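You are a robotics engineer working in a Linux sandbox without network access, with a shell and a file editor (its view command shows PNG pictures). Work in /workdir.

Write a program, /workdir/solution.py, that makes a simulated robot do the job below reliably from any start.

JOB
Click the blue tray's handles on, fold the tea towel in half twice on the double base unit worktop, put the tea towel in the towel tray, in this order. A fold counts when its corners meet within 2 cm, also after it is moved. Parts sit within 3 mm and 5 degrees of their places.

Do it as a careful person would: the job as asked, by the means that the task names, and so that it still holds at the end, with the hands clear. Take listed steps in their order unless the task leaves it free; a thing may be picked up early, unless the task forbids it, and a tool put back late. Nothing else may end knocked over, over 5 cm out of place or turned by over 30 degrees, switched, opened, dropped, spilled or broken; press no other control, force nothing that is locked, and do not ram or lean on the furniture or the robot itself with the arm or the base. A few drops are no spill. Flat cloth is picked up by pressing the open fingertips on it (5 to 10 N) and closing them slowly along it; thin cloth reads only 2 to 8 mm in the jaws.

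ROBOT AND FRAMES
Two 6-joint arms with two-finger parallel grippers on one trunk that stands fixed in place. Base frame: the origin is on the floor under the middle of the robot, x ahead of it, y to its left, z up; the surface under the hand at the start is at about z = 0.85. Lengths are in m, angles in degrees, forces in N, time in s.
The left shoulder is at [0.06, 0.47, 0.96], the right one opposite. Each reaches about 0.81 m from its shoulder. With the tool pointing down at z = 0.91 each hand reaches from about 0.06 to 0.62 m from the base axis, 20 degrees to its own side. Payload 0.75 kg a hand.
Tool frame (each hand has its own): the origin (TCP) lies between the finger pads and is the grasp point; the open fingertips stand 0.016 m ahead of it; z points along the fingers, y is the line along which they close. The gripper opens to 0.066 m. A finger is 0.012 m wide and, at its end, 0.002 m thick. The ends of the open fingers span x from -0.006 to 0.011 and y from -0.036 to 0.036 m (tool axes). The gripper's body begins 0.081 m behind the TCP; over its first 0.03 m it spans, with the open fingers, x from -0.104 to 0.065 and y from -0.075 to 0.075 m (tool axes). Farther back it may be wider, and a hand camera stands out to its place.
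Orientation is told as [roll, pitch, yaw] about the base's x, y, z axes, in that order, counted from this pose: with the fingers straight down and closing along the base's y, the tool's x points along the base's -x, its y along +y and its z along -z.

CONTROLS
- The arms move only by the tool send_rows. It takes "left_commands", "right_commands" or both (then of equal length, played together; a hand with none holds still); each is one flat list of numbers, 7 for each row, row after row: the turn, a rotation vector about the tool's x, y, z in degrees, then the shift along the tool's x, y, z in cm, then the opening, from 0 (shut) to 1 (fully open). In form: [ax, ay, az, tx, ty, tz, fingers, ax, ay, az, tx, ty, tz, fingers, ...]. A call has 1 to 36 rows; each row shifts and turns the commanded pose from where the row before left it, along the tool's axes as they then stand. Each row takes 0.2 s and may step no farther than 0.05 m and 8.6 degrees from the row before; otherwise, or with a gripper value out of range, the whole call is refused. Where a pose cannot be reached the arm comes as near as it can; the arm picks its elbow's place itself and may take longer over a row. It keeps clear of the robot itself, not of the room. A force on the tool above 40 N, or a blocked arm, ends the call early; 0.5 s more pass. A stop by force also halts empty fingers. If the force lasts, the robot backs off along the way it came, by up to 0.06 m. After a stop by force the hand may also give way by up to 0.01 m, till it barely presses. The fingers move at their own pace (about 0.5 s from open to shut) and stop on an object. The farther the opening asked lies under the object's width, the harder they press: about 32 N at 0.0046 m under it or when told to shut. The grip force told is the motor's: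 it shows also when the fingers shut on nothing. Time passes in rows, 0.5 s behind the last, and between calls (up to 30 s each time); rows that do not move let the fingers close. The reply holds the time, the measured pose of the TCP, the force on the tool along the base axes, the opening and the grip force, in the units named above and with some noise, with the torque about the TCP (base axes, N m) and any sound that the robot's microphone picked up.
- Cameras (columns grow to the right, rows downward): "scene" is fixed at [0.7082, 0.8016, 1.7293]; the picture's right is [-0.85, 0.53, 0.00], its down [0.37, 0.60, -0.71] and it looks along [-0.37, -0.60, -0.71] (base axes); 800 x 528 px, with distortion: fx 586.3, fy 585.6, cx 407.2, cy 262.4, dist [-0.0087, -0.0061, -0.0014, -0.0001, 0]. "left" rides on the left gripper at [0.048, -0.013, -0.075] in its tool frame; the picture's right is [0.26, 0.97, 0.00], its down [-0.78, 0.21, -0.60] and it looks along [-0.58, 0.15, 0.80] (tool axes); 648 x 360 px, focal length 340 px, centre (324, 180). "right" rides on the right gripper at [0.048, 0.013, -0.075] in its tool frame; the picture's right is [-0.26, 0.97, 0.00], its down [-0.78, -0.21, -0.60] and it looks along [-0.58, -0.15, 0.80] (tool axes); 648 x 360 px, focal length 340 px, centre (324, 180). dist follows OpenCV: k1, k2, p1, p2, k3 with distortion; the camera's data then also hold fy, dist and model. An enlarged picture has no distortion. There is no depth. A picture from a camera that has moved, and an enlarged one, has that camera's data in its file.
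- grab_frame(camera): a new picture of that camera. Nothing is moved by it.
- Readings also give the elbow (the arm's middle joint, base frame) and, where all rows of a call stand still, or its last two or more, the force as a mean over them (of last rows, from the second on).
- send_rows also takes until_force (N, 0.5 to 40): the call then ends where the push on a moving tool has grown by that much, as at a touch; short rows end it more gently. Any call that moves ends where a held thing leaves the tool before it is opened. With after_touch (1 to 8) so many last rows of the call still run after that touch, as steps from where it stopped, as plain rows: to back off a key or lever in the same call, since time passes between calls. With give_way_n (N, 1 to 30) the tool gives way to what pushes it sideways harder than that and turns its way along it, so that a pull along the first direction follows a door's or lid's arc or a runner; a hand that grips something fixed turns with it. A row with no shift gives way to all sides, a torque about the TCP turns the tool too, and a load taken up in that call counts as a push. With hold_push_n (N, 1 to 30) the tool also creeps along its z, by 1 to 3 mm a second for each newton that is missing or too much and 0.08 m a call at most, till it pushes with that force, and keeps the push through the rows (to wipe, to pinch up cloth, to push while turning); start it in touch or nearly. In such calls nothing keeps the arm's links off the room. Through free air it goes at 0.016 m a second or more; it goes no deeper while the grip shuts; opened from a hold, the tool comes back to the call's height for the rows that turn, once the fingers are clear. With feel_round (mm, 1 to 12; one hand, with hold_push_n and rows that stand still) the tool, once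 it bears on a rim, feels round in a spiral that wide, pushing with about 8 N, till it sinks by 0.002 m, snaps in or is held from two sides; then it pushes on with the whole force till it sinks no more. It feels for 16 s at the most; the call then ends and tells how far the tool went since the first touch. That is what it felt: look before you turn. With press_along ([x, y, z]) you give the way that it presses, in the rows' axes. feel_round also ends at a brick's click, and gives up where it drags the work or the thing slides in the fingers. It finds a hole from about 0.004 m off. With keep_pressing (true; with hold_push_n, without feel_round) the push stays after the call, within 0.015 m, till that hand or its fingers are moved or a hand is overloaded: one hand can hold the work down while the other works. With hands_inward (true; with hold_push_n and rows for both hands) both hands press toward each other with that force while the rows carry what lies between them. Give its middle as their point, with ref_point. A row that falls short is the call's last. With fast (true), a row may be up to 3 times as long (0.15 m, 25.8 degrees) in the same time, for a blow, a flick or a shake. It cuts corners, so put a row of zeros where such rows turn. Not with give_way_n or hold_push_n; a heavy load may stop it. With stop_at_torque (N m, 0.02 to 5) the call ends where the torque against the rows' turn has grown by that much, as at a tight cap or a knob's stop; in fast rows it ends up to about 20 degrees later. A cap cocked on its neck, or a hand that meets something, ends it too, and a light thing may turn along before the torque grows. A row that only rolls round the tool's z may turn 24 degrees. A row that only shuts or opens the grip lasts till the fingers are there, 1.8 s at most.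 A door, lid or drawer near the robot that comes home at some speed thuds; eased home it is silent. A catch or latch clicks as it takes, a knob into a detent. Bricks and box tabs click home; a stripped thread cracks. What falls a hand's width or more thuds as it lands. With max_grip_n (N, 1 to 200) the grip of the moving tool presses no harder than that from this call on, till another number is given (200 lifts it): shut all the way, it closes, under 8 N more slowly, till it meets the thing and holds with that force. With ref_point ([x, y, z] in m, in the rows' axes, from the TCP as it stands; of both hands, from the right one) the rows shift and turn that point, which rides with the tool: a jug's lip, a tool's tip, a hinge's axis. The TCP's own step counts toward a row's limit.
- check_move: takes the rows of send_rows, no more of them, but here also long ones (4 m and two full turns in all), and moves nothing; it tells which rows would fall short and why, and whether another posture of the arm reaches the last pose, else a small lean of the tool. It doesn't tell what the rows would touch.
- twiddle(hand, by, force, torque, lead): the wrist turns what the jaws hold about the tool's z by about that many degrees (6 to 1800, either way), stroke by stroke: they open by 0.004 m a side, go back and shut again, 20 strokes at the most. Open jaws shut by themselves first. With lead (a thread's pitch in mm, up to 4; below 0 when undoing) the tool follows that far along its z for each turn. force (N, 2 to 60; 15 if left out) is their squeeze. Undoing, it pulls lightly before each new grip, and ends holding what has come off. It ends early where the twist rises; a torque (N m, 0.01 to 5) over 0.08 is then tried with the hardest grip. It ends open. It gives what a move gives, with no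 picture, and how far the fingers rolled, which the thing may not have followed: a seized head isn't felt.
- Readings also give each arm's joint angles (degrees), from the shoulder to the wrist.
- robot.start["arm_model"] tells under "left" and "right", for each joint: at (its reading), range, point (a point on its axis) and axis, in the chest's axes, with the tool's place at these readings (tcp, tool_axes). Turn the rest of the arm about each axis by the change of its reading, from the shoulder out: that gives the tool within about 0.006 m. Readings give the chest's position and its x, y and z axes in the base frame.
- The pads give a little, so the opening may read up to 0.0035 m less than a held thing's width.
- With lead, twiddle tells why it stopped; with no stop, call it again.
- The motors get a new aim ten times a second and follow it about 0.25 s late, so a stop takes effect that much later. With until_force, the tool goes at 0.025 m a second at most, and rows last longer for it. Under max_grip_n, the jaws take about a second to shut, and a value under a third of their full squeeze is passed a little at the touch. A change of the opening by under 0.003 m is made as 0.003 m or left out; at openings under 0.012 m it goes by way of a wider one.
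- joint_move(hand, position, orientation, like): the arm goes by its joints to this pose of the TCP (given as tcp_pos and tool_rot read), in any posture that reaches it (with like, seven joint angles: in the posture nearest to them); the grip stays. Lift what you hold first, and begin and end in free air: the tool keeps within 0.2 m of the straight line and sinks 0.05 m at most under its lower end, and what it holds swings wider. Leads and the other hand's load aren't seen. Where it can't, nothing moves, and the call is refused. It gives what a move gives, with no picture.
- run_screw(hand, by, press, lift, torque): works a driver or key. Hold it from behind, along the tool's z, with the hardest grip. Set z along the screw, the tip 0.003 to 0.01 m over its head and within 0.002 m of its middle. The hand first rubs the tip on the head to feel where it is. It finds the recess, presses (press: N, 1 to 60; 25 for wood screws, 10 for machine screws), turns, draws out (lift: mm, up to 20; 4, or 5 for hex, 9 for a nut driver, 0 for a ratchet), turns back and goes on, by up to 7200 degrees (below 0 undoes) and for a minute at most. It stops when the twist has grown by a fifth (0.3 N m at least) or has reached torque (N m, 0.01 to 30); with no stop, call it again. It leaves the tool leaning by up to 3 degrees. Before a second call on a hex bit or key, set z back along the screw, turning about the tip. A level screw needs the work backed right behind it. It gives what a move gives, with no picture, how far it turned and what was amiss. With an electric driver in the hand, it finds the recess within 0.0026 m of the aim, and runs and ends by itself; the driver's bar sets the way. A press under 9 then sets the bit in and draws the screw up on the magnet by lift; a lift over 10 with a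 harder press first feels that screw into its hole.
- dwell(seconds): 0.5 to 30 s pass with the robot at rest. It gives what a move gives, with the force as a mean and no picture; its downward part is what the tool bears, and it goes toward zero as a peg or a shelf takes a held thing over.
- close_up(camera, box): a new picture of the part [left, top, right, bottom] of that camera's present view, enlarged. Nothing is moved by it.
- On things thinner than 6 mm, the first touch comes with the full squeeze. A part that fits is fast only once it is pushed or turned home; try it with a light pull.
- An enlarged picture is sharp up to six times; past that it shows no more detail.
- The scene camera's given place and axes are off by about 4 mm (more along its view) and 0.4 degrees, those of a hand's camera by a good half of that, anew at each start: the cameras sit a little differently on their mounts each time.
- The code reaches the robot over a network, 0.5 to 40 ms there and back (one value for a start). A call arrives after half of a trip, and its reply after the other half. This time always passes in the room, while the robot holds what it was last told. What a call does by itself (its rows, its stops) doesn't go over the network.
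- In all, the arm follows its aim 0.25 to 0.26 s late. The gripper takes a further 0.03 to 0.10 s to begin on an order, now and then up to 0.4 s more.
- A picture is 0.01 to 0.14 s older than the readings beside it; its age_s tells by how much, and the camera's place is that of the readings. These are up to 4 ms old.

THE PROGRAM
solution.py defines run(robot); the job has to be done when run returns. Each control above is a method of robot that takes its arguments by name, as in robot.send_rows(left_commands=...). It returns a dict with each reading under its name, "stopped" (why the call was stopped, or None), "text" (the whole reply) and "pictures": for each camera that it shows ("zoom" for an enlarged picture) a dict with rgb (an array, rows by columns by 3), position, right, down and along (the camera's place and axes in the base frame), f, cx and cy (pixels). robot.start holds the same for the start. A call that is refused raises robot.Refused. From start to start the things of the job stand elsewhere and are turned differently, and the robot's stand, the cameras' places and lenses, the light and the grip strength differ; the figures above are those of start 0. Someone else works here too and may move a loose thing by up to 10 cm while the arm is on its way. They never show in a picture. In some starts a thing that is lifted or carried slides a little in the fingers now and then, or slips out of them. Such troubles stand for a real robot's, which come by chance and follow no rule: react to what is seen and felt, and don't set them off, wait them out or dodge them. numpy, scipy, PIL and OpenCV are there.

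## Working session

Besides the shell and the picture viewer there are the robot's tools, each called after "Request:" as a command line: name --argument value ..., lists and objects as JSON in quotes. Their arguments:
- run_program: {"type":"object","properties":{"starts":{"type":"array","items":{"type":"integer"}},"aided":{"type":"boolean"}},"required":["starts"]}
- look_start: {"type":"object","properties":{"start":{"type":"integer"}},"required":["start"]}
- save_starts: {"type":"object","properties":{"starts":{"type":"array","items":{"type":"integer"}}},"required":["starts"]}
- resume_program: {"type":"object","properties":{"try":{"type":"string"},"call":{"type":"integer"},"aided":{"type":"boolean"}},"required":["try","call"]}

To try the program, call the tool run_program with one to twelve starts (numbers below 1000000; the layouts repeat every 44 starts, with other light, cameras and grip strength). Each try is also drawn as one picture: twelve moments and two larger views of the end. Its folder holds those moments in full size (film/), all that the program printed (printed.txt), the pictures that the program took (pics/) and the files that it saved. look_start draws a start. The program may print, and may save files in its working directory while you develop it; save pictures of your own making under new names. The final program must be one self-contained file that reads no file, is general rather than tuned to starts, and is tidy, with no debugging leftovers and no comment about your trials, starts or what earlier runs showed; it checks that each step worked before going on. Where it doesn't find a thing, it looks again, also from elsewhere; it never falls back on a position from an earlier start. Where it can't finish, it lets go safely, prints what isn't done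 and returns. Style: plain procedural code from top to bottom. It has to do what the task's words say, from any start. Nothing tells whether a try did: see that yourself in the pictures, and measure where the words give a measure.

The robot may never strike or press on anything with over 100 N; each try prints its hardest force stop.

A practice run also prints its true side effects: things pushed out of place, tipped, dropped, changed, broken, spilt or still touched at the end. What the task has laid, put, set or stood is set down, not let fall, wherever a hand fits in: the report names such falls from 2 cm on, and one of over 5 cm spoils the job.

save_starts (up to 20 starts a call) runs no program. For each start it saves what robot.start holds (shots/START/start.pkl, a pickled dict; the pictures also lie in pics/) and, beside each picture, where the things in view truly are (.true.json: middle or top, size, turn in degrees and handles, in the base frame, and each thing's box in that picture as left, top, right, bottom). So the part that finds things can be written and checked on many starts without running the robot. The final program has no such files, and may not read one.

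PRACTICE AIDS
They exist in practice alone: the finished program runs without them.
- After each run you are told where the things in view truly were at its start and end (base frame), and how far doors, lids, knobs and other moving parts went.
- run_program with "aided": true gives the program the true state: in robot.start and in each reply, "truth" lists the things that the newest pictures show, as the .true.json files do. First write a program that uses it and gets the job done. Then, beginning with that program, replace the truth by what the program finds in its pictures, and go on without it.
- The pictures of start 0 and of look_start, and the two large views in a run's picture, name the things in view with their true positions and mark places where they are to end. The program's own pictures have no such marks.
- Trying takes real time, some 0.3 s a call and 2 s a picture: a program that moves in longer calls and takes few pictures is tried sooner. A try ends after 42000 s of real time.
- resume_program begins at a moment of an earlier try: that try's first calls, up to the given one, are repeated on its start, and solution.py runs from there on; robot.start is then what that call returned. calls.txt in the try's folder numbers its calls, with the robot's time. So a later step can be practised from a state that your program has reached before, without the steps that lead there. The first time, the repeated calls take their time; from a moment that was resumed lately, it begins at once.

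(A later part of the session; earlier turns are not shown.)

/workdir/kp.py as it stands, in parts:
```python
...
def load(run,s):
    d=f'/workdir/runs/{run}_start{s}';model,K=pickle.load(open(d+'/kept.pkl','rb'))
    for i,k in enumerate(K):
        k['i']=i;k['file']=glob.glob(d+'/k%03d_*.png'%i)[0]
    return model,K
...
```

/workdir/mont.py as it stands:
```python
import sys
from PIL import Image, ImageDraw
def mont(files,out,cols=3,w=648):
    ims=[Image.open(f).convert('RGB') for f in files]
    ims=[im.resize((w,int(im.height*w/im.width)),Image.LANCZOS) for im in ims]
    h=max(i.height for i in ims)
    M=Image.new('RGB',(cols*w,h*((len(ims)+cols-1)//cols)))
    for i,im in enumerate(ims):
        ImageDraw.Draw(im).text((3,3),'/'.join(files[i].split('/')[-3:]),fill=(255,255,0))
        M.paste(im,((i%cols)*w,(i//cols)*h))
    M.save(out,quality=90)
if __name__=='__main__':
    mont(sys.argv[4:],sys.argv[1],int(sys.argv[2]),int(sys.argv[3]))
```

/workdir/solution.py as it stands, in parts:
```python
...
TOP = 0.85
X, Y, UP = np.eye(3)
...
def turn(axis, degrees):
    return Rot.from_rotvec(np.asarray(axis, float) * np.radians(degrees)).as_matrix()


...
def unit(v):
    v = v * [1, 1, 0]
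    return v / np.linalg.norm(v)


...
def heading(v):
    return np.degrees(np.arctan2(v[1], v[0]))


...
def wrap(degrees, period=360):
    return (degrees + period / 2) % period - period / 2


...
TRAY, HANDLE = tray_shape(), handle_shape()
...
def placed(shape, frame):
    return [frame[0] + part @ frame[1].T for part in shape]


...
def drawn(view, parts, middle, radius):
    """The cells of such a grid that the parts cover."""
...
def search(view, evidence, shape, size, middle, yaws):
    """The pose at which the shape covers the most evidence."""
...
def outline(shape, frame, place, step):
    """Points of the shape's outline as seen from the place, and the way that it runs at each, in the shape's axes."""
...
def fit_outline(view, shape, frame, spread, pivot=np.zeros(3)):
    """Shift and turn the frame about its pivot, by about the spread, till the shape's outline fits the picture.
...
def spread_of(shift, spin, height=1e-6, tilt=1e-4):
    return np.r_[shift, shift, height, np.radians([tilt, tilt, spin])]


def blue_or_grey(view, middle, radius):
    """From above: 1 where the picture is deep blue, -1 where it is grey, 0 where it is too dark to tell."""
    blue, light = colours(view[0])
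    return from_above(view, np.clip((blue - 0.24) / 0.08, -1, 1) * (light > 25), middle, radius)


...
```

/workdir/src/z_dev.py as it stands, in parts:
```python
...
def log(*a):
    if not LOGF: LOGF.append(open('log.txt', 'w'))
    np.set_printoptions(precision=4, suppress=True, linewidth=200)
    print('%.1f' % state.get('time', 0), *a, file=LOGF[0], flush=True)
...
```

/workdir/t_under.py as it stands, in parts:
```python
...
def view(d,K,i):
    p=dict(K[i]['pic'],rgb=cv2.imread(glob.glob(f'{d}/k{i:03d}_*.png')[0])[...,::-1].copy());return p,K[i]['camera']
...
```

```bash
cd /workdir && cat t_under.py | head -20; cat > t_tray2.py <<'E'
import pickle,numpy as np,cv2,solution as S,glob,sys
from solution import *
S.log=lambda *a:None;S.dev_draw=lambda *a:None
from multiprocessing import Pool
from t_under import view
LAST={}
def grab(view,shape,frame,marks,share): LAST['n']=len(marks)
S.dev_outline=grab
def one(d):
    m,K=pickle.load(open(d+'/kept.pkl','rb'));out=[]
    tt=[t for k in K for t in k['truth'] or [] if t['name']=='towel tray']
    if not tt: return d,out
    tt=tt[-1]
    middle=np.array([0.42,-0.3,TOP])
    idx=[i for i,k in enumerate(K) if k['tag'] in('tray','tray3') and k['cam']=='zoom']
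    for i,j in zip(idx[::2],idx[1::2]):
        wide=view(d,K,i); v=view(d,K,j)
        place,axes=search(wide,np.maximum(blue_or_grey(wide,middle,0.38),-0.3),TRAY,0.22,middle,range(0,180,4))
        res=[]
        for spin in (0,90):
            for shift in (0,0.015,0.03):
                f,s=fit_outline(v,TRAY,(place+shift*unit(place-v[1][0]),turn(UP,spin)@axes),spread_of(0.006,3))
                pts=outline(TRAY,f,v[1][0],0.003)[0]; n=(pts[:,2]>0.025).sum()
                ev=blue_or_grey(v,f[0],0.2); c=drawn(v,placed(TRAY,f),f[0],0.2)>0
                ok=abs(wrap(heading(f[1][:,0])-tt['yaw'],180))<10 and np.linalg.norm(f[0][:2]-tt['centre'][:2])<0.03
                res.append((ok,s,LAST['n']/n,ev[c].mean()))
        res=np.array(res); g=res[res[:,0]>0]; b=res[res[:,0]==0]
        out.append((K[i]['tag'],g[:,1:].max(0).round(2).tolist() if len(g) else None,b[:,1:].max(0).round(2).tolist() if len(b) else None))
    return d,out
if __name__=='__main__':
    for l in Pool(2).map(one,sorted(sum([glob.glob('runs/%s_*'%a) for a in sys.argv[1:]],[]))):
        print(l[0][5:],*[f'{t} {g} / {b} |' for t,g,b in l[1]])
E
time python t_tray2.py 031 028
```

```text
import pickle,numpy as np,cv2,solution as S,glob,sys
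from solution import *
S.log=lambda *a:None;S.dev_outline=lambda *a:None;S.dev_draw=lambda *a:None
from multiprocessing import Pool
def view(d,K,i):
    p=dict(K[i]['pic'],rgb=cv2.imread(glob.glob(f'{d}/k{i:03d}_*.png')[0])[...,::-1].copy());return p,K[i]['camera']
C=lambda k:np.array([t for t in k['truth'] if t['name']=='tea towel'][0]['own_corners'])
EDGE=cloth(np.linspace(1,0,40),0)
def exposed(top,low,margin):
    def shown(spots):
        at=spot_of(top,on(low,spots)); return (at[:,0]<np.interp(at[:,1],EDGE[:,1],EDGE[:,0])-margin)&(spots[:,0]>0.09)
    return shown
def top_from(c):
    a=heading(c[0]-c[1])-90; R=turn(UP,a)@np.diag([-1.,1,1]); p=np.r_[(c[0]+c[1])[:2]/2,TOP+2*PLY]-R[:,:2]@(NEAR_LEFT+NEAR_RIGHT)/2
    return p,R
def one(d):
    m,K=pickle.load(open(d+'/kept.pkl','rb'));out=[]
    for tag in ('strip','turned'):
        idx=[i for i,k in enumerate(K) if k['tag']==tag and k['cam']=='zoom']
        if not idx: return d,None
028_start192 tray [1.0, 1.0, 0.67] / [0.45, 0.47, 0.46] | tray [0.84, 0.84, 0.73] / [0.55, 0.57, 0.56] | tray3 [0.83, 0.83, 0.71] / [0.5, 0.56, 0.56] |
028_start3 tray [0.98, 0.98, 0.63] / [0.45, 0.47, 0.42] | tray [0.81, 0.81, 0.69] / [0.54, 0.56, 0.52] | tray3 [0.8, 0.8, 0.66] / [0.48, 0.56, 0.51] |
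028_start335 tray [0.99, 1.0, 0.77] / [0.47, 0.48, 0.55] | tray [0.87, 0.87, 0.79] / [0.55, 0.57, 0.61] | tray3 [0.73, 0.75, 0.79] / [0.54, 0.57, 0.66] |
028_start49 tray [0.78, 0.92, 0.77] / [0.44, 0.45, 0.6] | tray [0.67, 0.78, 0.8] / [0.53, 0.54, 0.68] | tray3 [0.57, 0.66, 0.08] / [0.34, 0.35, 0.02] |
028_start526 tray [0.76, 0.83, 0.7] / [0.48, 0.48, 0.52] | tray [0.68, 0.7, 0.73] / [0.53, 0.55, 0.59] | tray3 None / [0.0, 0.0, -0.06] |
028_start600 tray [0.91, 0.98, 0.66] / [0.45, 0.46, 0.44] | tray [0.75, 0.8, 0.73] / [0.55, 0.56, 0.55] | tray3 [0.74, 0.78, 0.69] / [0.31, 0.38, 0.53] |
028_start611 tray [0.95, 0.99, 0.83] / [0.47, 0.47, 0.58] | tray [0.82, 0.86, 0.85] / [0.54, 0.56, 0.64] | tray3 [0.54, 0.59, 0.0] / [0.36, 0.37, -0.05] |
028_start622 tray [0.87, 0.98, 0.61] / [0.48, 0.49, 0.43] | tray [0.73, 0.79, 0.68] / [0.54, 0.55, 0.53] | tray3 [0.73, 0.79, 0.61] / [0.55, 0.56, 0.47] |
028_start633 tray [0.64, 0.91, 0.8] / [0.44, 0.45, 0.55] | tray [0.64, 0.78, 0.84] / [0.48, 0.54, 0.63] | tray3 [0.54, 0.64, 0.38] / [0.36, 0.45, 0.21] |
028_start645 tray [1.0, 1.0, 0.7] / [0.39, 0.39, 0.46] | tray [0.88, 0.88, 0.76] / [0.46, 0.47, 0.56] | tray3 [0.88, 0.88, 0.71] / [0.45, 0.47, 0.53] |
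028_start656 tray [0.8, 0.89, 0.77] / [0.27, 0.28, 0.58] | tray [0.69, 0.77, 0.81] / [0.5, 0.54, 0.66] | tray3 [0.43, 0.5, 0.16] / [0.21, 0.24, 0.11] |
028_start97 tray [0.98, 1.0, 0.79] / [0.44, 0.46, 0.52] | tray [0.65, 0.75, 0.83] / [0.5, 0.51, 0.61] | tray3 [0.51, 0.55, 0.42] / [0.33, 0.36, 0.3] |
031_start1000 tray [0.65, 0.99, 0.83] / [0.37, 0.37, 0.56] | tray [0.56, 0.87, 0.84] / [0.46, 0.51, 0.67] | tray3 [0.27, 0.34, -0.04] / [0.24, 0.24, -0.11] |
031_start1003 tray [0.75, 0.98, 0.75] / [0.42, 0.5, 0.6] | tray [0.67, 0.85, 0.78] / [0.58, 0.58, 0.65] | tray3 [0.45, 0.54, 0.45] / [0.39, 0.47, 0.43] |
031_start1009 tray [0.97, 1.0, 0.86] / [0.39, 0.39, 0.59] | tray [0.87, 0.91, 0.88] / [0.46, 0.47, 0.64] | tray3 [0.49, 0.5, 0.16] / [0.37, 0.37, 0.04] |
031_start1011 tray [0.87, 1.0, 0.86] / [0.39, 0.39, 0.59] | tray [0.85, 0.91, 0.87] / [0.46, 0.47, 0.65] | tray3 [0.53, 0.59, 0.48] / [0.43, 0.44, 0.35] |
031_start706 tray [1.0, 1.0, 0.8] / [0.46, 0.48, 0.56] | tray [0.89, 0.89, 0.82] / [0.55, 0.57, 0.61] | tray3 [0.59, 0.59, 0.24] / [0.5, 0.51, 0.22] |
031_start711 tray None / [0.82, 0.87, 0.73] | tray None / [0.69, 0.71, 0.78] | tray3 None / [0.37, 0.42, 0.54] |
031_start718 tray [0.78, 0.89, 0.78] / [0.42, 0.46, 0.57] | tray [0.66, 0.77, 0.82] / [0.53, 0.54, 0.63] | tray3 [0.44, 0.51, 0.49] / [0.38, 0.4, 0.32] |
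031_start720 tray [0.92, 0.94, 0.82] / [0.38, 0.4, 0.57] | tray [0.82, 0.84, 0.85] / [0.46, 0.47, 0.64] | tray3 [0.56, 0.62, 0.28] / [0.36, 0.38, 0.15] |
031_start727 tray [0.62, 0.72, 0.69] / [0.5, 0.53, 0.59] | tray [0.6, 0.81, 0.73] / [0.6, 0.62, 0.62] | tray3 [0.6, 0.73, 0.78] / [0.61, 0.64, 0.7] | tray3 [0.61, 0.73, 0.75] / [0.63, 0.64, 0.64] |
031_start733 tray [0.82, 0.89, 0.77] / [0.44, 0.46, 0.59] | tray [0.71, 0.76, 0.81] / [0.52, 0.54, 0.67] | tray3 [0.58, 0.6, 0.6] / [0.36, 0.37, 0.45] |
031_start739 tray [0.69, 0.85, 0.74] / [0.46, 0.47, 0.53] | tray [0.65, 0.72, 0.77] / [0.47, 0.57, 0.6] | tray3 [0.36, 0.4, -0.05] / [0.31, 0.34, -0.16] |
031_start745 tray [1.0, 1.0, 0.69] / [0.39, 0.39, 0.46] | tray [0.86, 0.86, 0.75] / [0.46, 0.47, 0.55] | tray3 [0.78, 0.81, 0.67] / [0.38, 0.39, 0.48] |
real	0m33.051s
user	1m3.065s
sys	0m1.156s
```

```bash
cd /workdir && grep -h "offset" runs/03[01]_*/log.txt runs/028_*/log.txt | tr '\n' ' '; echo; grep -E "TRAY|HANDLE|TONGUE|EDGE" runs/031_start711/log.txt | cut -c1-200; grep -hE -A1 "SOUND heard: snap" runs/03[01]_*/log.txt runs/028_*/log.txt | grep press | awk '{print $3, $(NF-3)}' | tr '\n' ';'; echo; grep -h "seat \[" runs/03[01]_*/log.txt runs/028_*/log.txt | sed 's/.*seat//' | tr '\n' ';' | cut -c1-2500
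```

```text
2.8 offset [12, 8, 0] 3.4 offset [1, -20, 0] 3.5 offset [0, 8, 0] 3.0 offset [-4, 10, 0] 2.6 offset [-13, 2, 0] 46.0 offset [-4, 2, 0] 2.8 offset [12, 8, 0] 3.4 offset [1, -20, 0] 3.0 offset [-4, 10, 0] 2.6 offset [-4, 2, 0] 2.8 offset [4, -6, 0] 3.0 offset [-7, -37, 0] 3.6 offset [4, 3, 0] 3.3 offset [-2, -11, 0] 3.2 offset [4, -14, 0] 2.8 offset [4, 0, 0] 3.0 offset [6, -9, 0] 2.6 offset [1, 10, 0] 3.0 offset [-7, 8, 0] 3.4 offset [-9, -4, 0] 3.2 offset [4, -3, 0] 3.0 offset [-4, -8, 0] 2.8 offset [6, 18, 0] 3.2 offset [-4, -11, 0] 3.5 offset [9, -14, 0] 3.0 offset [6, 8, 0] 3.2 offset [4, -1, 0] 2.4 offset [-1, 6, 0] 2.4 offset [5, -3, 0] 3.1 offset [-2, 9, 0] 
40.6 EDGE 4
46.4 TRAY ([450, -403, 850], np.float64(90.2)) [438, -346, 854] [([0.45, -0.37, 0.876], -90.0, 0), ([0.44, -0.315, 0.877], -94.0, 0), ([0.44, -0.405, 0.877], -86.0, 0)]
50.6 HANDLE 0.99 vs scene [-4, -5, -3] yaw 0.1
57.5 TONGUE 0.41 [2, 2, -1] [-0.1 -0.1 -0.6]
59.2 TONGUE 0.1 [0, 0, 0] [ 0.  0. -0.]
71.6 TRAY ([449, -402, 850], np.float64(90.0)) [437, -433, 854] [([0.449, -0.369, 0.876], -90.0, 0), ([0.449, -0.241, 0.913], -91.0, 0), ([0.439, -0.404, 0.877], -86.0, 0)]
75.2 HANDLE 0.99 vs scene [-5, -8, -3] yaw 0.1
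82.4 TONGUE 0.53 [5, 2, -2] [ 0.4 -0.3 -0.3]
84.0 TONGUE 0.16 [0, 0, 0] [-0.   0.   0.1]
18 3.4];26 6.5];10 6.4];18 5.5];10 5.2];10 5.1];18 4.9];18 4.1];26 8.2];26 12.6];18 5.2];26 6.5];10 5.6];26 4.3];18 2.5];26 3.5];26 8.3];18 ];10 4.9];18 4.9];18 4.4];26 4.8];18 4.6];26 3.6];18 6.7];18 6.2];18 2.8];18 5.5];18 ];10 5.9];26 7.2];18 ];10 7.4];18 6.7];26 6.4];18 5.4];18 6.3];10 5.5];18 6.9];18 5.9];10 3.9];18 7.3];18 6.4];18 7.9];18 6.7];26 6.7];18 1.6];10 6.4];18 5.5];18 5.9];18 4.8];18 5.2];18 2.9];18 ];18 ];10 4.6];18 6.8];
 [0.6 0.4 1.5] [-1.0, -1.0, 4.0]; [0.1 0.6 1.7] [1.0, -0.0, 4.0]; [0.  0.7 2.7] [1.0, 2.0, 12.0]; [ 3.2 -0.3 13.4] [4.0, 1.0, 13.0]; [0.2 0.3 3. ] [4.0, 1.0, 11.0]; [1.2 0.1 2.3] [3.0, 2.0, 11.0]; [1.1 0.6 2.1] [1.0, 0.0, 12.0]; [1.2 0.9 2.3] [1.0, 1.0, 9.0]; [-0.2  1.1  2.1] [2.0, 0.0, 10.0]; [1.1 0.6 3. ] [1.0, 0.0, 10.0]; [-0.4  0.8  2.5] [1.0, 1.0, 8.0]; [0.6 0.7 0.6] [-1.0, 0.0, 6.0]; [1.  0.9 1.4] [-1.0, 0.0, 7.0]; [-0.4 -0.2  2.1] [1.0, 0.0, 6.0]; [-1.2 -0.1  1.3] [4.0, 1.0, 7.0]; [0.8 1.8 0.6] [0.0, -0.0, 6.0]; [-1.2  0.4  1.6] [0.0, -0.0, 8.0]; [ 0.6 -0.3  2.5] [1.0, -0.0, 12.0]; [-0.   0.1  2.6] [-1.0, 1.0, 8.0]; [-0.3 -0.2  1.2] [1.0, -1.0, 11.0]; [-0.9  2.3  1.5] [1.0, 1.0, 2.0]; [0.1 0.4 0.4] [2.0, 1.0, 3.0]; [0.9 0.5 0.5] [0.0, -1.0, 10.0]; [ 0.7 -0.2  0.2] [-6.0, -4.0, -0.0]; [-0.1  1.5  1.6] [-1.0, -0.0, 8.0]; [-1.1  0.8  0.7] [0.0, 1.0, 7.0]; [0.1 0.6 0.9] [0.0, -1.0, 6.0]; [0.5 0.5 2. ] [-0.0, -1.0, 12.0]; [ 0.9  0.  -0.5] [-0.0, -0.0, 1.0]; [0.1 0.4 2.5] [-0.0, 0.0, 9.0]; [-0.1  1.1  1.6] [1.0, -0.0, 2.0]; [-0.1 -0.   1.9] [0.0, -1.0, 8.0]; [ 0.  -0.2  1.9] [4.0, 1.0, 6.0]; [-0.1  0.2  1.9] [2.0, 0.0, 12.0]; [0.  0.9 1.1] [-2.0, -3.0, 6.0]; [-0.3  1.2  1.1] [0.0, -1.0, 9.0]; [ 0.1  1.2 -0.2] [0.0, -0.0, 5.0]; [-0.4 -0.5  1.3] [0.0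, 1.0, 10.0]; [0.3 0.2 2.4] [-1.0, -1.0, 8.0]; [-0.9  0.6  1.7] [1.0, -0.0, 11.0]; [0.5 0.8 2.5] [-1.0, -1.0, 7.0]; [ 2.9  2.1 11.5] [-1.0, -2.0, 16.0]; [0.4 1.  1.5] [-1.0, 0.0, 8.0]; [-0.1 -0.4  1.7] [0.0, 1.0, 16.0]; [ 0.6 -0.3  0.3] [-1.0, -2.0, 6.0]; [0.2 0.4 1.1] [-0.0, -0.0, 6.0]; [0.1 0.1 2.4] [2.0, -0.0, 10.0]; [-0.3  0.1  2.5] [-3.0, -2.0, 8.0]; [0.6 0.1 2.1] [-5.0, -3.0, 2.0]; [-0.2 -0.5  1.1] [-0.0, 2.0, 5.0]; [-0.1  0.6  1.3] [2.0, 1.0, 10.0]; [-0.3  0.9  0.7] [1.0, -1.0, 4.0]; [-1.   0.6  0.3] [3.0, 3.0, 10.0]; [-0.8 -0.   1.1] [1.0, 0.0, 5.0]; [-1.5  1.4  1.6] [-0.0, 1.0, 8.0]; [0.1 1.  0.9] [1.0, 2.0, 8.0]; [-0.1  0.8  2.4] [1.0, -1.0, 8.0]; [0.2 0.7 2. ] [0.0, -0.0, 9.0]; [-0.2  0.4  2.6] [-1.0, -2.0, 7.0]; [ 0.2 -0.1  1.7] [-2.0, 0.0, 8.0];
```

```bash
cd /workdir && cat > pk.py <<'E'
import pickle,numpy as np,glob,sys
np.set_printoptions(linewidth=220,suppress=True,precision=1)
def T(k):
    t=[t for t in k['truth'] or [] if t['name']=='tea towel']
    return t[0] if t else None
def packet_coords(t):
    c=np.array(t['own_corners']); d=c.mean(0)[:2]-np.array(t['centre'][:2]); a=np.arctan2(d[1],d[0])
    return c,np.degrees(a),np.linalg.norm(d)
rows={}
for d in sorted(sum([glob.glob('runs/%s_*'%a) for a in sys.argv[1:]],[])):
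    m,K=pickle.load(open(d+'/kept.pkl','rb'))
    out={}
    for tag in ('fold2','packet','end'):
        ks=[k for k in K if k['tag']==tag and T(k)]
        if not ks: continue
        k=ks[0] if tag=='fold2' else ks[-1]
        c,a,r=packet_coords(T(k))
        out[tag]=(c,a,r)
    rows[d]=out
    if len(out)<3: continue
    s=d[5:]
    for tag in out:
        c,a,r=out[tag]
        b=np.radians(a-39.5)  # u along the long side
        R=np.array([[np.cos(b),np.sin(b),0],[-np.sin(b),np.cos(b),0],[0,0,1]])
        q=(c-c[3])@R.T*1000
        D=np.linalg.norm(q[:,None]-q,axis=2)
        s+=' | %s 0%s 1%s 2%s %2.0f'%(tag[0],*[str(q[i].round().astype(int).tolist()).replace(' ','').ljust(12) for i in range(3)],D.max())
    print(s)
E
python pk.py 031 030 028
```

```text
028_start192 | f 0[7,6,0]      1[-6,0,8]     2[11,-1,10]   17 | p 0[8,7,0]      1[-2,2,16]    2[15,2,15]    21 | e 0[5,6,5]      1[-12,-3,7]   2[4,-3,12]    19
028_start3 | f 0[11,4,1]     1[1,-3,6]     2[19,-6,6]    21 | p 0[12,4,1]     1[4,-1,12]    2[22,-3,11]   25 | e 0[6,3,11]     1[-3,-4,6]    2[14,-7,8]    17
028_start335 | f 0[11,7,0]     1[-2,3,6]     2[11,4,10]    15 | p 0[10,7,-5]    1[1,5,10]     2[13,6,10]    17 | e 0[8,10,2]     1[-6,5,5]     2[5,6,9]      14
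028_start49 | f 0[10,6,1]     1[-3,5,6]     2[13,3,9]     16 | p 0[9,6,-2]     1[-3,5,8]     2[13,4,7]     16 | e 0[9,5,1]      1[-7,4,6]     2[9,2,9]      17
028_start526 | f 0[7,7,1]      1[-8,-4,5]    2[13,-6,8]    21 | p 0[9,8,3]      1[-3,-2,14]   2[17,-4,13]   22 | e 0[4,6,0]      1[-12,-5,5]   2[9,-9,8]     21
028_start600 | f 0[12,6,0]     1[4,-1,6]     2[19,-1,8]    21 | p 0[12,6,-2]    1[4,1,8]      2[20,0,6]     21 | e 0[11,7,0]     1[-1,-3,6]    2[15,-3,8]    17
028_start611 | f 0[6,9,0]      1[-3,7,5]     2[14,6,3]     17 | p 0[5,7,-5]     1[-2,7,8]     2[16,7,5]     18 | e 0[4,10,0]     1[-6,5,5]     2[11,4,4]     17
028_start622 | f 0[14,4,1]     1[-1,2,6]     2[14,0,8]     16 | p 0[14,5,-1]    1[0,4,9]      2[15,1,8]     17 | e 0[10,6,1]     1[-6,4,6]     2[9,1,8]      17
028_start633 | f 0[7,6,1]      1[-7,-1,7]    2[12,-2,9]    19 | p 0[7,7,1]      1[-3,1,14]    2[15,1,13]    20 | e 0[5,7,0]      1[-10,-1,5]   2[8,-2,9]     18
028_start645 | f 0[11,8,0]     1[0,3,6]      2[14,5,7]     16 | p 0[10,6,-6]    1[2,4,7]      2[15,6,6]     17 | e 0[8,9,0]      1[-3,2,5]     2[8,5,9]      14
028_start656 | f 0[12,6,1]     1[2,5,5]      2[18,3,7]     20 | p 0[11,5,-2]    1[2,5,7]      2[18,3,5]     19 | e 0[11,5,1]     1[-1,6,5]     2[15,3,8]     17
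028_start97 | f 0[9,11,1]     1[-5,5,6]     2[4,7,11]     16 | p 0[10,10,-2]   1[-1,7,13]    2[8,10,16]    20 | e 0[7,10,0]     1[-6,3,5]     2[2,7,10]     16
030_start1000 | f 0[16,2,0]     1[5,-1,7]     2[18,-2,9]    20 | p 0[15,3,-3]    1[7,2,9]      2[20,0,9]     22 | e 0[10,-3,21]   1[-2,-4,15]   2[10,-6,19]   23
030_start1003 | f 0[14,5,0]     1[6,1,7]      2[19,-1,9]    21 | p 0[13,5,-3]    1[7,1,10]     2[21,0,10]    23 | e 0[13,7,0]     1[3,-1,6]     2[14,-2,8]    16
030_start1004 | f 0[12,4,1]     1[-1,-1,6]    2[14,-2,9]    17 | p 0[11,6,-1]    1[0,1,12]     2[15,0,12]    19 | e 0[9,4,1]      1[-6,0,6]     2[9,-2,10]    17
030_start1009 | f 0[16,2,0]     1[0,-6,7]     2[13,-6,12]   19 | p 0[15,2,-2]    1[2,-5,15]    2[16,-6,17]   24 | e 0[13,3,0]     1[-4,-6,7]    2[9,-6,10]    20
030_start1011 | f 0[16,4,1]     1[1,-4,6]     2[12,-3,9]    18 | p 0[15,5,-2]    1[3,-1,13]    2[13,-1,14]   20 | e 0[13,4,0]     1[-5,-5,6]    2[5,-5,8]     21
031_start1000 | f 0[10,7,0]     1[-4,8,6]     2[10,10,9]    16 | p 0[10,7,-2]    1[-3,9,10]    2[11,10,9]    18 | e 0[7,4,13]     1[-10,2,7]    2[2,3,13]     18
031_start1003 | f 0[13,6,1]     1[-4,6,7]     2[7,8,11]     18 | p 0[12,6,-1]    1[-3,7,12]    2[9,9,14]     19 | e 0[10,7,3]     1[-10,3,6]    2[2,6,10]     20
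031_start1009 | f 0[14,4,0]     1[-4,2,8]     2[10,0,13]    19 | p 0[13,4,-3]    1[-1,3,14]    2[14,2,15]    22 | e 0[11,4,0]     1[-13,3,8]    2[5,-1,11]    25
031_start1011 | f 0[15,6,0]     1[-1,-1,7]    2[8,0,10]     19 | p 0[14,5,-5]    1[2,1,13]     2[12,2,13]    22 | e 0[11,6,0]     1[-7,-1,5]    2[2,1,9]      20
031_start706 | f 0[11,6,0]     1[-4,5,6]     2[9,6,9]      17 | p 0[11,6,-3]    1[-1,7,11]    2[11,6,9]     19 | e 0[13,9,2]     1[-6,6,5]     2[8,6,7]      19
031_start711 | f 0[14,2,1]     1[3,7,6]      2[21,4,8]     23 | p 0[14,3,-2]    1[4,8,7]      2[21,4,5]     22 | e 0[15,0,1]     1[-2,6,5]     2[16,2,7]     19
031_start718 | f 0[15,3,0]     1[4,0,11]     2[17,-3,15]   23 | p 0[14,2,-6]    1[7,0,12]     2[20,-2,13]   24 | e 0[14,2,1]     1[-1,-6,9]    2[11,-7,12]   19
031_start720 | f 0[11,5,1]     1[0,3,8]      2[15,1,10]    18 | p 0[11,6,-2]    1[1,5,12]     2[18,3,12]    22 | e 0[9,6,2]      1[-5,0,7]     2[9,-2,11]    16
031_start727 | f 0[11,6,0]     1[2,3,6]      2[14,4,7]     16 | p 0[12,6,-4]    1[4,4,8]      2[16,4,7]     18 | e 0[9,8,0]      1[-5,4,6]     2[6,5,9]      15
031_start733 | f 0[13,6,0]     1[4,3,7]      2[16,4,8]     18 | p 0[12,6,-4]    1[5,5,7]      2[17,5,7]     19 | e 0[10,6,0]     1[-5,3,6]     2[8,3,7]      16
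031_start739 | f 0[12,6,0]     1[2,2,6]      2[16,2,8]     18 | p 0[12,6,-4]    1[4,3,8]      2[19,2,8]     21 | e 0[9,6,1]      1[-6,-2,6]    2[9,-4,9]     18
031_start745 | f 0[17,5,0]     1[2,4,6]      2[12,2,12]    17 | p 0[17,4,-4]    1[4,4,10]     2[16,4,12]    20 | e 0[14,5,0]     1[-5,1,6]     2[6,0,10]     20
```

```bash
cd /workdir && cat > dec.py <<'E'
import re,glob,sys,json,numpy as np
np.set_printoptions(linewidth=220,suppress=True,precision=1)
def arr(s): return np.array(json.loads(s),float)
A=r'(\[[-\d, \[\]]*\])'
rows=[];names=[]
for d in sorted(sum([glob.glob('runs/%s_*'%a) for a in sys.argv[1:]],[])):
    L=open(d+'/log.txt').read()
    t=re.search(r'TAB2 ([\d.]+) plain %s far end lag %s free length (\d+) true \(tool\) %s far vs truth %s under %s'%((A,)*5),L)
    r=re.search(r'RES2 .* miss %s tip-low %s tab %s hand %s low moved (\[.*?\]) (\[.*?\]) (\[.*?\]) yaw (\S+)'%((A,)*4),L)
    if not t or not r: continue
    plain,lag,free,true,far,under=arr(t[2]),arr(t[3]),float(t[4]),arr(t[5]),arr(t[6]),arr(t[7])
    miss,tl,tab,hand,m1,m2,m3=[arr(r[i]) for i in range(1,8)];yaw=float(r[8])
    fin=miss[:2]+m3-tl[:2]
    tb=plain[:2].copy(); tb[0]=-18.3+0.4*(tb[0]+18.3)+6
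    n=np.array([np.cos(np.radians(yaw/2)),np.sin(np.radians(yaw/2))]); pred=tb-2*n*(n@tb)
    rows.append(np.r_[miss[:2],(far+under)/2,m1,m2+m3,hand,fin-pred,tab.mean(0)[:2],fin-tab.mean(0)[:2],plain[:2],true.mean(0)[[0,2]],lag[:2],yaw,free]);names.append(d[5:])
R=np.array(rows)
cols='mx my ex ey m1x m1y m2x m2y hx hy tex tey dnx dny fallx fally plx ply trx trz lagx lagy yaw free'.split()
print(' '*14,*['%5s'%c for c in cols])
for n,r in zip(names,R): print(n.ljust(14),*['%5.1f'%v for v in r])
print('mean'.ljust(14),*['%5.1f'%v for v in R.mean(0)]);print('sd'.ljust(14),*['%5.1f'%v for v in R.std(0)])
al=R[:,0]*0.48-R[:,1]*0.88
print('corr along'.ljust(14),*['%5.2f'%np.corrcoef(al,v)[0,1] for v in R.T]); print('along',al.mean(),al.std())
np.save('/tmp/dec.npy',R)
E
python dec.py 028 030 031
```

```text
                  mx    my    ex    ey   m1x   m1y   m2x   m2y    hx    hy   tex   tey   dnx   dny fallx fally   plx   ply   trx   trz  lagx  lagy   yaw  free
028_start192    -4.0   1.0   0.5  -2.0   3.0   3.0   3.0  -2.0  -3.0   0.0   8.6   1.9  -4.0 -14.0  23.0  -4.0 -21.0 -18.0   7.5 -17.5   7.0   9.0  -9.1 355.0
028_start3      -6.0  -6.0   0.0  -2.5   4.0   3.0   3.0  -1.0  -1.0  -1.0   6.8  -1.9  -1.0 -16.5  20.0  -4.5 -25.0 -17.0   8.0 -20.0   8.0  12.0  -8.8 350.0
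028_start335     0.0   1.0   3.0  -1.5   2.0   1.0   4.0  -1.0   1.0   2.0   6.8  -0.6  -1.5 -12.5  18.5  -4.5 -18.0 -15.0   2.5 -15.0   1.0  -8.0  -7.1 353.0
028_start49      1.0   1.0   2.5   0.0   3.0   3.0   1.0  -2.0   0.0  -1.0   6.6   2.6  -2.0 -13.0  20.0  -4.0 -22.0 -18.0   3.0 -18.0   9.0  13.0  -7.1 353.0
028_start526    -8.0   1.0  -2.0  -1.5   4.0   3.0   4.0  -3.0   0.0   1.0   6.8   1.6  -3.5 -14.0  20.5  -7.0 -24.0 -20.0   5.5 -21.0   5.0   3.0 -11.8 349.0
028_start600    -3.0  -6.0  -0.5  -6.0   6.0   4.0   2.0  -2.0   0.0   2.0   8.3  -1.5  -2.0 -15.5  21.0  -4.5 -20.0 -17.0   4.0 -16.5   4.0   5.0  -7.2 353.0
028_start611     2.0  -2.0   1.0  -0.5   0.0   0.0   4.0  -2.0   0.0   1.0   9.2  -4.7   0.0 -14.5  19.0  -7.5 -17.0 -16.0  10.0 -18.5   4.0  -1.0  -6.9 355.0
028_start622    -1.0   0.0   0.5  -2.0   2.0   1.0   3.0  -3.0   1.0   2.0   6.9  -3.1  -2.0  -9.5  22.0 -11.5 -26.0 -16.0   0.5 -19.0   9.0  12.0  -7.7 349.0
028_start633    -4.0   0.0   0.0   0.0   4.0   3.0   4.0  -3.0   1.0   3.0   7.2  -3.7  -0.5 -15.5  18.5  -8.5 -20.0 -19.0   8.5 -19.0   8.0   6.0  -6.3 354.0
028_start645     0.0  -2.0   1.5  -1.0   4.0   3.0   1.0  -2.0  -1.0   1.0  10.0  -1.9  -2.0 -13.0  23.0  -9.0 -23.0 -18.0   3.5 -19.5   4.0   6.0  -9.6 352.0
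028_start656     2.0  -4.0   2.5  -2.5   6.0   4.0   2.0  -2.0   0.0   1.0  10.8  -2.5  -2.0 -13.0  24.0  -8.0 -24.0 -16.0   4.0 -19.0   8.0   6.0 -11.1 351.0
028_start97      0.0   5.0   3.0  -0.5   4.0   2.0   4.0  -2.0   0.0   1.0   8.4   3.8  -1.5  -9.5  20.5  -3.5 -20.0 -15.0   3.0 -14.5   3.0  -3.0  -8.7 356.0
030_start1000   -2.0  -4.0   1.5  -3.5   2.0   1.0   1.0  -1.0  -2.0   2.0   3.6  -3.3  -1.0 -11.0  16.0  -8.0 -21.0 -14.0   4.5 -16.5   5.0   5.0  -7.8 352.0
030_start1003   -1.0  -6.0   1.0  -3.0   4.0   3.0   1.0  -3.0  -1.0   1.0   8.4  -5.3  -1.5 -16.5  20.5  -6.5 -20.0 -16.0   8.0 -18.0   7.0  10.0  -8.2 355.0
030_start1004   -3.0  -1.0   0.5  -2.0   1.0   1.0   3.0  -1.0  -1.0   0.0   5.3  -1.0  -1.0 -13.0  17.0  -5.0 -18.0 -16.0   2.5 -15.5   4.0   1.0  -5.2 352.0
030_start1009   -7.0   0.0  -2.5  -2.5   3.0   1.0   5.0   0.0  -1.0   2.0   7.9   0.1  -0.5 -13.5  18.5  -3.5 -17.0 -16.0   6.0 -14.0   4.0  -1.0  -5.8 352.0
030_start1011   -6.0   1.0   1.5  -3.5   2.0   0.0   8.0   0.0  -1.0   2.0   7.4   1.3  -1.5 -12.0  18.5  -5.0 -17.0 -17.0   3.0 -14.5   4.0   0.0  -7.0 354.0
031_start1000    5.0   3.0   1.0  -2.0   2.0   2.0   1.0   0.0   0.0   0.0   5.9   4.8  -1.0  -9.0  20.0  -5.0 -26.0 -17.0   2.5 -16.5   6.0   6.0  -7.3 352.0
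031_start1003    4.0   5.0   0.5  -1.0  -1.0  -1.0   3.0  -1.0  -1.0   1.0   6.8   1.3   0.0 -13.0  19.0  -3.0 -19.0 -17.0   4.0 -16.0   5.0   8.0  -1.3 353.0
031_start1009   -2.0   3.0  -0.5  -4.0   2.0   1.0   5.0  -2.0   0.0   2.0   4.8   2.2  -2.5 -12.0  17.5  -6.0 -18.0 -19.0   3.5 -14.5   4.0   1.0  -5.9 354.0
031_start1011   -4.0   4.0   0.0  -2.0   0.0   1.0   8.0  -2.0   0.0   1.0   3.8   1.8  -1.5 -11.0  17.5  -5.0 -21.0 -17.0   4.0 -14.0   6.0   6.0  -3.8 355.0
031_start706     2.0   3.0   0.0  -1.0   2.0   2.0   4.0  -2.0   0.0   1.0   7.2   1.3  -0.5 -13.5  19.5  -5.5 -22.0 -19.0   3.5 -17.5   5.0   6.0  -5.7 353.0
031_start711     5.0  -4.0   4.5  -8.5   2.0   1.0   3.0  -2.0   0.0   2.0   3.6  -0.8  -3.5 -12.5  21.5  -7.5 -27.0 -18.0   2.5 -19.5  11.0  12.0  -4.4 352.0
031_start718    -2.0  -3.0   0.0  -4.0   5.0   4.0   3.0  -1.0  -1.0   2.0   7.0  -0.2  -3.0 -13.0  21.0  -4.0 -18.0 -16.0   5.0 -14.5   8.0  13.0  -4.1 356.0
031_start720     0.0  -2.0   0.0  -2.0   4.0   3.0   4.0  -1.0   0.0   1.0   8.1  -1.5  -2.5 -17.5  20.5  -4.5 -19.0 -19.0   9.0 -18.5   8.0   7.0  -7.7 357.0
031_start727     1.0  -3.0   1.5  -4.0   6.0   3.0   2.0  -3.0   0.0   1.0   7.0  -2.4  -4.5 -13.5  19.5  -8.5 -19.0 -17.0   3.5 -15.0   4.0  -5.0 -14.2 356.0
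031_start733     1.0  -4.0   0.5  -2.0   4.0   3.0   3.0   1.0  -1.0   2.0   7.6  -4.0  -2.0 -14.0  20.0  -9.0 -21.0 -17.0   4.5 -17.0   6.0   1.0  -9.4 353.0
031_start739    -1.0  -4.0   0.0  -0.5   5.0   3.0   4.0  -2.0   1.0   1.0   6.7  -4.1  -1.5 -15.5  18.5  -8.5 -21.0 -18.0   7.0 -20.0   7.0   6.0  -9.3 353.0
031_start745     0.0   2.0   1.0  -2.0   3.0   2.0   5.0  -1.0   1.0   2.0   5.3   0.7  -2.0  -8.5  18.0  -7.5 -20.0 -15.0   1.5 -14.0   5.0   5.0  -8.1 354.0
mean            -1.1  -0.7   0.8  -2.3   3.0   2.1   3.4  -1.6  -0.3   1.2   7.0  -0.7  -1.8 -13.1  19.8  -6.2 -20.8 -17.0   4.6 -17.0   5.8   4.9  -7.5 353.2
sd               3.3   3.2   1.4   1.8   1.8   1.3   1.8   1.0   0.9   0.9   1.7   2.6   1.1   2.2   1.8   2.1   2.8   1.4   2.4   2.1   2.2   5.3   2.5   2.0
corr along      0.44 -0.87  0.35 -0.41  0.43  0.39 -0.62 -0.02 -0.02 -0.01  0.19 -0.69 -0.14 -0.40  0.33 -0.40 -0.25  0.16  0.19 -0.42  0.38  0.25 -0.26 -0.04
along 0.12413793103448281 3.1672521727520557
```

```bash
cd /workdir && cat src/b_see.py
```

```text
# ---------------------------------------------------------------- pictures

def eye(picture):
    return np.array(picture['position']), Rot.from_matrix(np.transpose([picture['right'], picture['down'], picture['along']])).as_matrix()


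def project(picture, points, camera):
    d = (np.asarray(points) - camera[0]) @ camera[1]
    return d[..., :2] / np.maximum(d[..., 2:], 1e-3) * picture['f'] + [picture['cx'] - 0.5, picture['cy'] - 0.5]


def rays(picture, pixels):
    return np.c_[(pixels + 0.5 - [picture['cx'], picture['cy']]) / picture['f'], np.ones(len(pixels))]


def hand_view(robot, hand):
    reply = robot.grab_frame(camera=hand)
    keep(TAG[0], reply, hand)  #DEV
    return reply['pictures'][hand], within(pose(hand), mount[hand])


def scene_view(robot, middle, radius):
    """An enlarged picture of what lies within the radius."""
    whole = robot.start['pictures']['scene']
    height, breadth = whole['rgb'].shape[:2]
    ring = project(whole, [flat(middle) + radius * way(a) + z * UP for a in range(0, 360, 30) for z in (0, 0.04)], eye(whole))
    box = np.clip([ring.min(0), ring.max(0)], [[0, 0], [40, 40]], [[breadth - 40, height - 40], [breadth, height]])
    reply = robot.close_up(camera='scene', box=[int(v) for v in box.ravel()])
    keep(TAG[0], reply, 'zoom')  #DEV
    return reply['pictures']['zoom'], eye(reply['pictures']['zoom'])


def view_from_above(robot, hand, middle):
    yaw = heading(middle - SHOULDER[hand])
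    move(robot, {hand: reaching(hand, flat(middle) - 0.17 * way(yaw) + 0.21 * UP, lean(yaw, -12))})
    return hand_view(robot, hand)


def colours(picture):
    """How blue each pixel is beside the picture's white, and how light."""
    rgb = cv2.GaussianBlur(picture['rgb'].astype(np.float32), (0, 0), 0.8)
    blue, light = (rgb[..., 2] - rgb[..., 0]) / (rgb[..., 2] + rgb[..., 0] + 30), rgb.max(2)
    pale = (light > 60) & (np.abs(blue) < 0.15)
    return blue - (np.median(blue[pale]) if pale.any() else 0), light


def finger_mount(hand, pictures):
    """The hand camera's pose on the tool, corrected by where it sees the open fingertips."""
    light = cv2.GaussianBlur(np.max([picture['rgb'].max(2) for picture in pictures], 0), (0, 0), 0.7)
    (place, axes), ends, seen = mount[hand], [], []
    for y, pointing in ((-SIDE[hand] * JAW / 2, [SIDE[hand], -1]), (SIDE[hand] * JAW / 2, [-0.2 * SIDE[hand], -1])):
        ends.append([FINGER_EDGE, y, TIP[2]])
        left, top = np.int32(project(pictures[0], ends[-1], mount[hand])) - 45
        window = light[top:top + 90, left:left + 90]
        dark = np.argwhere(window <= np.mean(np.percentile(window, [5, 60])))[:, ::-1]
        seen.append(dark[np.argsort(dark @ pointing)[-2:]].mean(0) + [left, top])
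    fit = least_squares(lambda shift: np.r_[(project(pictures[0], ends, (place + shift / 1000, axes)) - seen).ravel(), shift / 4], np.zeros(3))
    return (place + fit.x / 1000, axes) if fit.cost < 25 else (place, axes)


# ---------------------------------------------------------------- seeing the towel
# A layer is the pose of the towel's flat cut, mirrored where the cloth is folded over.
# In the cut, x runs from the near to the far edge and y from the right to the left edge.

NEAR_LEFT, NEAR_RIGHT, FAR_RIGHT, FAR_LEFT = CORNERS = np.array([[-0.15, 0.19], [-0.15, -0.1735], [0.15, -0.19], [0.15, 0.1735]])
BOWS = CubicSpline(np.linspace(0, 1, 11), np.transpose([
    [0, 0, 11, 21, 18, 14, 14, 13, 3, -4, 0], [0, 8, 11, 12, 19, 22, 14, 3, 1, 4, 0],
    [0, -7, -12, -12, -10, -10, -14, -18, -16, -9, 0], [0, 1, 3, -1, -8, -14, -12, -6, -1, 0, 0]]) / 1000)
STRIPES = [(u - 0.0152, u + 0.0152, 0, 1) for u in (0.087, 0.147, 0.856, 0.916)] + [(0, 1, v - 0.0075, v + 0.0075) for v in (0.093, 0.911)]
GRAIN, SPAN = 0.0005, 0.3
PLY = 0.002
MIDDLE, STRIP_MIDDLE = np.zeros(2), np.array([-0.1, 0])


def cloth(u, v):
    """The cut's point at u (0 left to 1 right) and v (0 near to 1 far)."""
    u, v = np.broadcast_arrays(u, v)
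    plain = np.stack([(1 - u) * (1 - v), u * (1 - v), u * v, (1 - u) * v], -1) @ CORNERS
    return plain + np.stack([(1 - v) * BOWS(u)[..., 0] + v * BOWS(u)[..., 1], (1 - u) * BOWS(v)[..., 2] + u * BOWS(v)[..., 3]], -1)


def border(u0, u1, v0, v1):
    u, v = np.linspace(u0, u1, 40), np.linspace(v0, v1, 40)
    return np.vstack([cloth(u, v0), cloth(u1, v), cloth(u[::-1], v1), cloth(u0, v[::-1])])


def stripe_map():
    """For each spot of the cut its distance from the blue stripes, below 0 within them."""
    size = int(2 * SPAN / GRAIN)
    blue = np.zeros((size, size), np.uint8)
    for stripe in STRIPES:
        cv2.fillPoly(blue, [np.int32(np.round((border(*stripe)[:, ::-1] + SPAN) / GRAIN * 16))], 1, shift=4)
    signed = cv2.distanceTransform(1 - blue, cv2.DIST_L2, 5) - cv2.distanceTransform(blue, cv2.DIST_L2, 5)
    return cv2.GaussianBlur(signed, (0, 0), 1) * GRAIN


PATTERN = stripe_map()


def off_stripes(spots, order=1):
    return map_coordinates(PATTERN, np.moveaxis((spots + SPAN) / GRAIN, -1, 0), order=order, mode='nearest')


def on(layer, spots):
    """Where spots of the cut lie in the room."""
    return layer[0] + np.asarray(spots) @ layer[1][:, :2].T


def spot_of(layer, point):
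    return (point - layer[0]) @ layer[1][:, :2]


def stripe_marks(picture):
    """Pixels within blue, pixels that are pale, and pixels on a border of blue to pale with the way that it runs."""
    blue, light = colours(picture)
    peak = cv2.dilate(blue * (light > 30), np.ones((9, 9)))
    level = np.minimum(peak / 2, 0.16)
    is_blue = np.uint8((blue > level) & (peak > 0.11) & (light > 30))
    pale = np.uint8((blue < 0.07) & (light > 48)) > is_blue
    ring = np.ones((3, 3), np.uint8)
    rim = (is_blue > cv2.erode(is_blue, ring)) & (cv2.dilate(np.uint8(pale), ring, iterations=3) > 0) & (cv2.dilate(np.uint8(light < 40), ring, iterations=2) == 0)
    rows, columns = np.nonzero(rim)
    slope = np.stack(np.gradient(blue)[::-1], -1)[rows, columns]
    steep = np.maximum(np.linalg.norm(slope, axis=1, keepdims=True), 0.005)
    edge = np.c_[columns, rows] - slope / steep * np.clip((blue - level)[rows, columns, None] / steep, -1, 1)
    return np.argwhere(is_blue)[:, ::-1], np.argwhere(pale[::2, ::2])[:, ::-1] * 2, np.c_[edge, slope[:, ::-1] * [-1, 1] / steep]


def match_stripes(picture, camera, layer, pivot, shown, spread):
    """Shift and turn the camera about the pivot, by about the spread, till the stripes fit the layer.

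    shown tells which spots of the cut to go by. Gives the camera's pose and the share of the stripes' borders that fits."""
    riding = relative((pivot, np.eye(3)), camera)

    def moved(change):
        return within(twisted((pivot, np.eye(3)), change * spread), riding)

    def spots(pixels, change):
        p, R = relative(layer, moved(change))
        d = rays(picture, pixels[:, :2]) @ R.T
        return p[:2] + d[:, :2] * (p[2] / np.maximum(-d[:, 2], 0.02))[:, None]

    def pick(pixels, change, margin, count):
        at = spots(pixels, change)
        pixels = pixels[shown(at) & (np.abs(at) < CORNERS.max(0) + 0.025 + margin).all(1)]
        return pixels[::len(pixels) // count + 1]

    blue, pale, edge = stripe_marks(picture)
    wide = 2.5 * spread[0]
    blue, pale = pick(blue, np.zeros(6), wide / 2, 400), pick(pale, np.zeros(6), wide / 2, 700)
    if len(blue) < 30 or len(pale) < 30:
        return camera, 0.
    grid = np.linspace(-2.5, 2.5, 2 * int(wide / 0.004) + 3)
    shifts = np.stack(np.meshgrid(grid, grid), -1).reshape(-1, 2)
    slid = (shifts * spread[:2] @ layer[1][:2, :2])[:, None]
    guesses = []
    for rise in (-1.4, -0.7, 0, 0.7, 1.4) if spread[2] > 0.0025 else (0,):
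        for spin in np.linspace(-2, 2, 2 * int(spread[5] / 0.02) + 3):
            change = np.array([0, 0, rise, 0, 0, spin])
            cost = np.clip(off_stripes(spots(blue, change) + slid, 0) / 0.006, 0, 1).mean(1)
            cost += 3 * np.clip(-off_stripes(spots(pale, change) + slid, 0) / 0.003, 0, 1).mean(1)
            cost += 0.01 * ((shifts ** 2).sum(1) + change @ change)
            guesses.append((cost.min(), np.r_[shifts[cost.argmin()], change[2:]]))
    best = (-np.inf, camera, 0.)
    for _, change in sorted(guesses, key=lambda guess: guess[0])[:3]:
        for tolerance in (4, 2, 1):
            marks = pick(edge, change, 0, 700)
            if len(marks) < 40:
                break
            blur = 0.0008 + 2 * np.linalg.norm(spots(marks[:, :2] + [0, 1], change) - spots(marks, change), axis=1)
            run = spots(marks[:, :2] + marks[:, 2:], change) - spots(marks, change)
            outward = run[:, ::-1] * [1, -1] * np.linalg.det(layer[1]) / (np.linalg.norm(run, axis=1, keepdims=True) + 1e-9)

            def off(change):
                return (off_stripes(spots(marks, change) + 0.0025 * outward) - 0.0025) / blur

            def misfit(change):
                miss = off(change) / tolerance
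                return np.r_[np.sign(miss) * np.sqrt(np.log1p(miss ** 2) * 100 / len(marks)), change]

            change = least_squares(misfit, change, max_nfev=25).x
        else:
            share = np.mean(np.abs(off(change)) < 1.5)
            merit = share - 0.01 * change @ change - 3 * np.mean(off_stripes(spots(pale, change)) < -0.002)
            best = max(best, (merit, moved(change), share), key=lambda fit: fit[0])
    return best[1:]


def locate(view, layer, focus, shown, shift, spin, height=0.):
    """The layer, moved to where the view shows its stripes, and the share of them that fits."""
    picture, camera = view
    spread = np.array([shift, shift, height + 1e-5, 8 * height + 1e-5, 8 * height + 1e-5, np.radians(spin)])
    fitted, share = match_stripes(picture, camera, layer, on(layer, focus), shown, spread)
    seen = within(camera, relative(fitted, layer))
    axes = turn(UP, heading(seen[1][:, 0]) - heading(layer[1][:, 0])) @ layer[1]
    dev_draw(picture, fitted, layer, shown, share)  #DEV
    return (on(seen, focus) - axes[:, :2] @ focus, axes), share


def around(focus, radius):
    return lambda spots: np.linalg.norm(spots - focus, axis=1) < radius


def everywhere(spots):
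    return np.ones(len(spots), bool)


def near_half(spots):
    return spots[:, 0] < -0.02


def far_part(spots):
    return spots[:, 0] > -0.05


def left_end(spots):
    return around(NEAR_LEFT, 0.11)(spots) & near_half(spots)


def right_end(spots):
    return (spots[:, 1] < -0.06) & near_half(spots)


def top_quarter(spots):
    return (spots[:, 0] > 0.02) & (spots[:, 1] < -0.03)
```

```bash
cd /workdir && cat > reg.py <<'E'
import numpy as np,itertools
R=np.load('/tmp/dec.npy');cols='mx my ex ey m1x m1y m2x m2y hx hy tex tey dnx dny fallx fally plx ply trx trz lagx lagy yaw free'.split()
c={k:R[:,i].copy() for i,k in enumerate(cols)}
c['mx'][17:]-=4;c['my'][17:]-=1
c['al']=c['mx']*0.48-c['my']*0.88
def loo(y,names):
    A=np.c_[np.ones(len(y)),*[c[n]-c[n].mean() for n in names]]
    H=A@np.linalg.pinv(A);r=(y-H@y)/(1-np.diag(H))
    return np.sqrt((r**2).mean()),np.linalg.lstsq(A,y,rcond=None)[0].round(2)
for tgt in ('mx','my','al','tey','m1y','m2x'):
  for cand in (['plx','ply','lagx','lagy','yaw','free','hx','hy'],['plx','ply','lagx','lagy','yaw','free','hx','hy','trx','trz','ex','ey']):
    res=sorted([(loo(c[tgt],n)[0],n) for k in range(4) for n in itertools.combinations(cand,k)])
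    print(tgt,'sd %.1f'%c[tgt].std(),*['| %.2f %s %s'%(e,n,loo(c[tgt],n)[1]) for e,n in res[:2]])
E
python reg.py; python mont.py v/m.png 3 600 runs/031_start{1000,739,718}/k*_hover2_z.png $(for s in 1000 739 718; do ls runs/031_start$s/k*_down_z.png | tail -1; done)
```

```text
mx sd 2.9 | 2.94 ('plx', 'ply') [-2.72 -0.37  0.76] | 2.95 ('plx', 'ply', 'free') [-2.72 -0.54  0.81  0.37]
mx sd 2.9 | 2.12 ('ex', 'ey') [-2.72  1.58  0.37] | 2.14 ('free', 'ex', 'ey') [-2.72 -0.23  1.63  0.38]
my sd 3.2 | 3.02 ('ply', 'lagx', 'yaw') [-1.14 -0.52 -0.67  0.48] | 3.03 ('lagx', 'yaw') [-1.14 -0.57  0.46]
my sd 3.2 | 2.39 ('yaw', 'trx', 'ey') [-1.14  0.43 -0.61  1.08] | 2.59 ('ply', 'trx', 'ey') [-1.14 -0.41 -0.71  1.04]
al sd 3.2 | 2.97 ('ply', 'lagx', 'yaw') [-0.31  0.8   0.71 -0.45] | 3.07 ('ply', 'lagx') [-0.31  0.73  0.65]
al sd 3.2 | 2.29 ('ply', 'trz', 'ey') [-0.31  1.22 -1.17 -0.8 ] | 2.60 ('ply', 'free', 'trz') [-0.31  1.38  0.5  -1.35]
tey sd 2.6 | 2.53 ('lagx', 'yaw', 'hy') [-0.66 -0.33  0.35 -1.07] | 2.56 ('yaw', 'hy') [-0.66  0.32 -0.94]
tey sd 2.6 | 1.93 ('plx', 'ply', 'trz') [-0.66 -0.56 -0.99  1.29] | 2.06 ('ply', 'hy', 'trz') [-0.66 -0.87 -1.17  0.92]
m1y sd 1.3 | 0.99 ('lagy', 'yaw', 'free') [ 2.07  0.13 -0.37  0.17] | 1.01 ('lagy', 'yaw') [ 2.07  0.11 -0.35]
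m1y sd 1.3 | 0.99 ('lagy', 'yaw', 'free') [ 2.07  0.13 -0.37  0.17] | 1.01 ('lagy', 'yaw') [ 2.07  0.11 -0.35]
m2x sd 1.8 | 1.65 ('ply', 'lagy', 'yaw') [ 3.38 -0.31 -0.16  0.31] | 1.67 ('plx', 'ply', 'hx') [ 3.38  0.29 -0.23  0.46]
m2x sd 1.8 | 1.60 ('ply', 'hx', 'trz') [ 3.38 -0.47  0.43  0.5 ] | 1.63 ('lagy', 'yaw', 'ex') [ 3.38 -0.14  0.28 -0.3 ]
```

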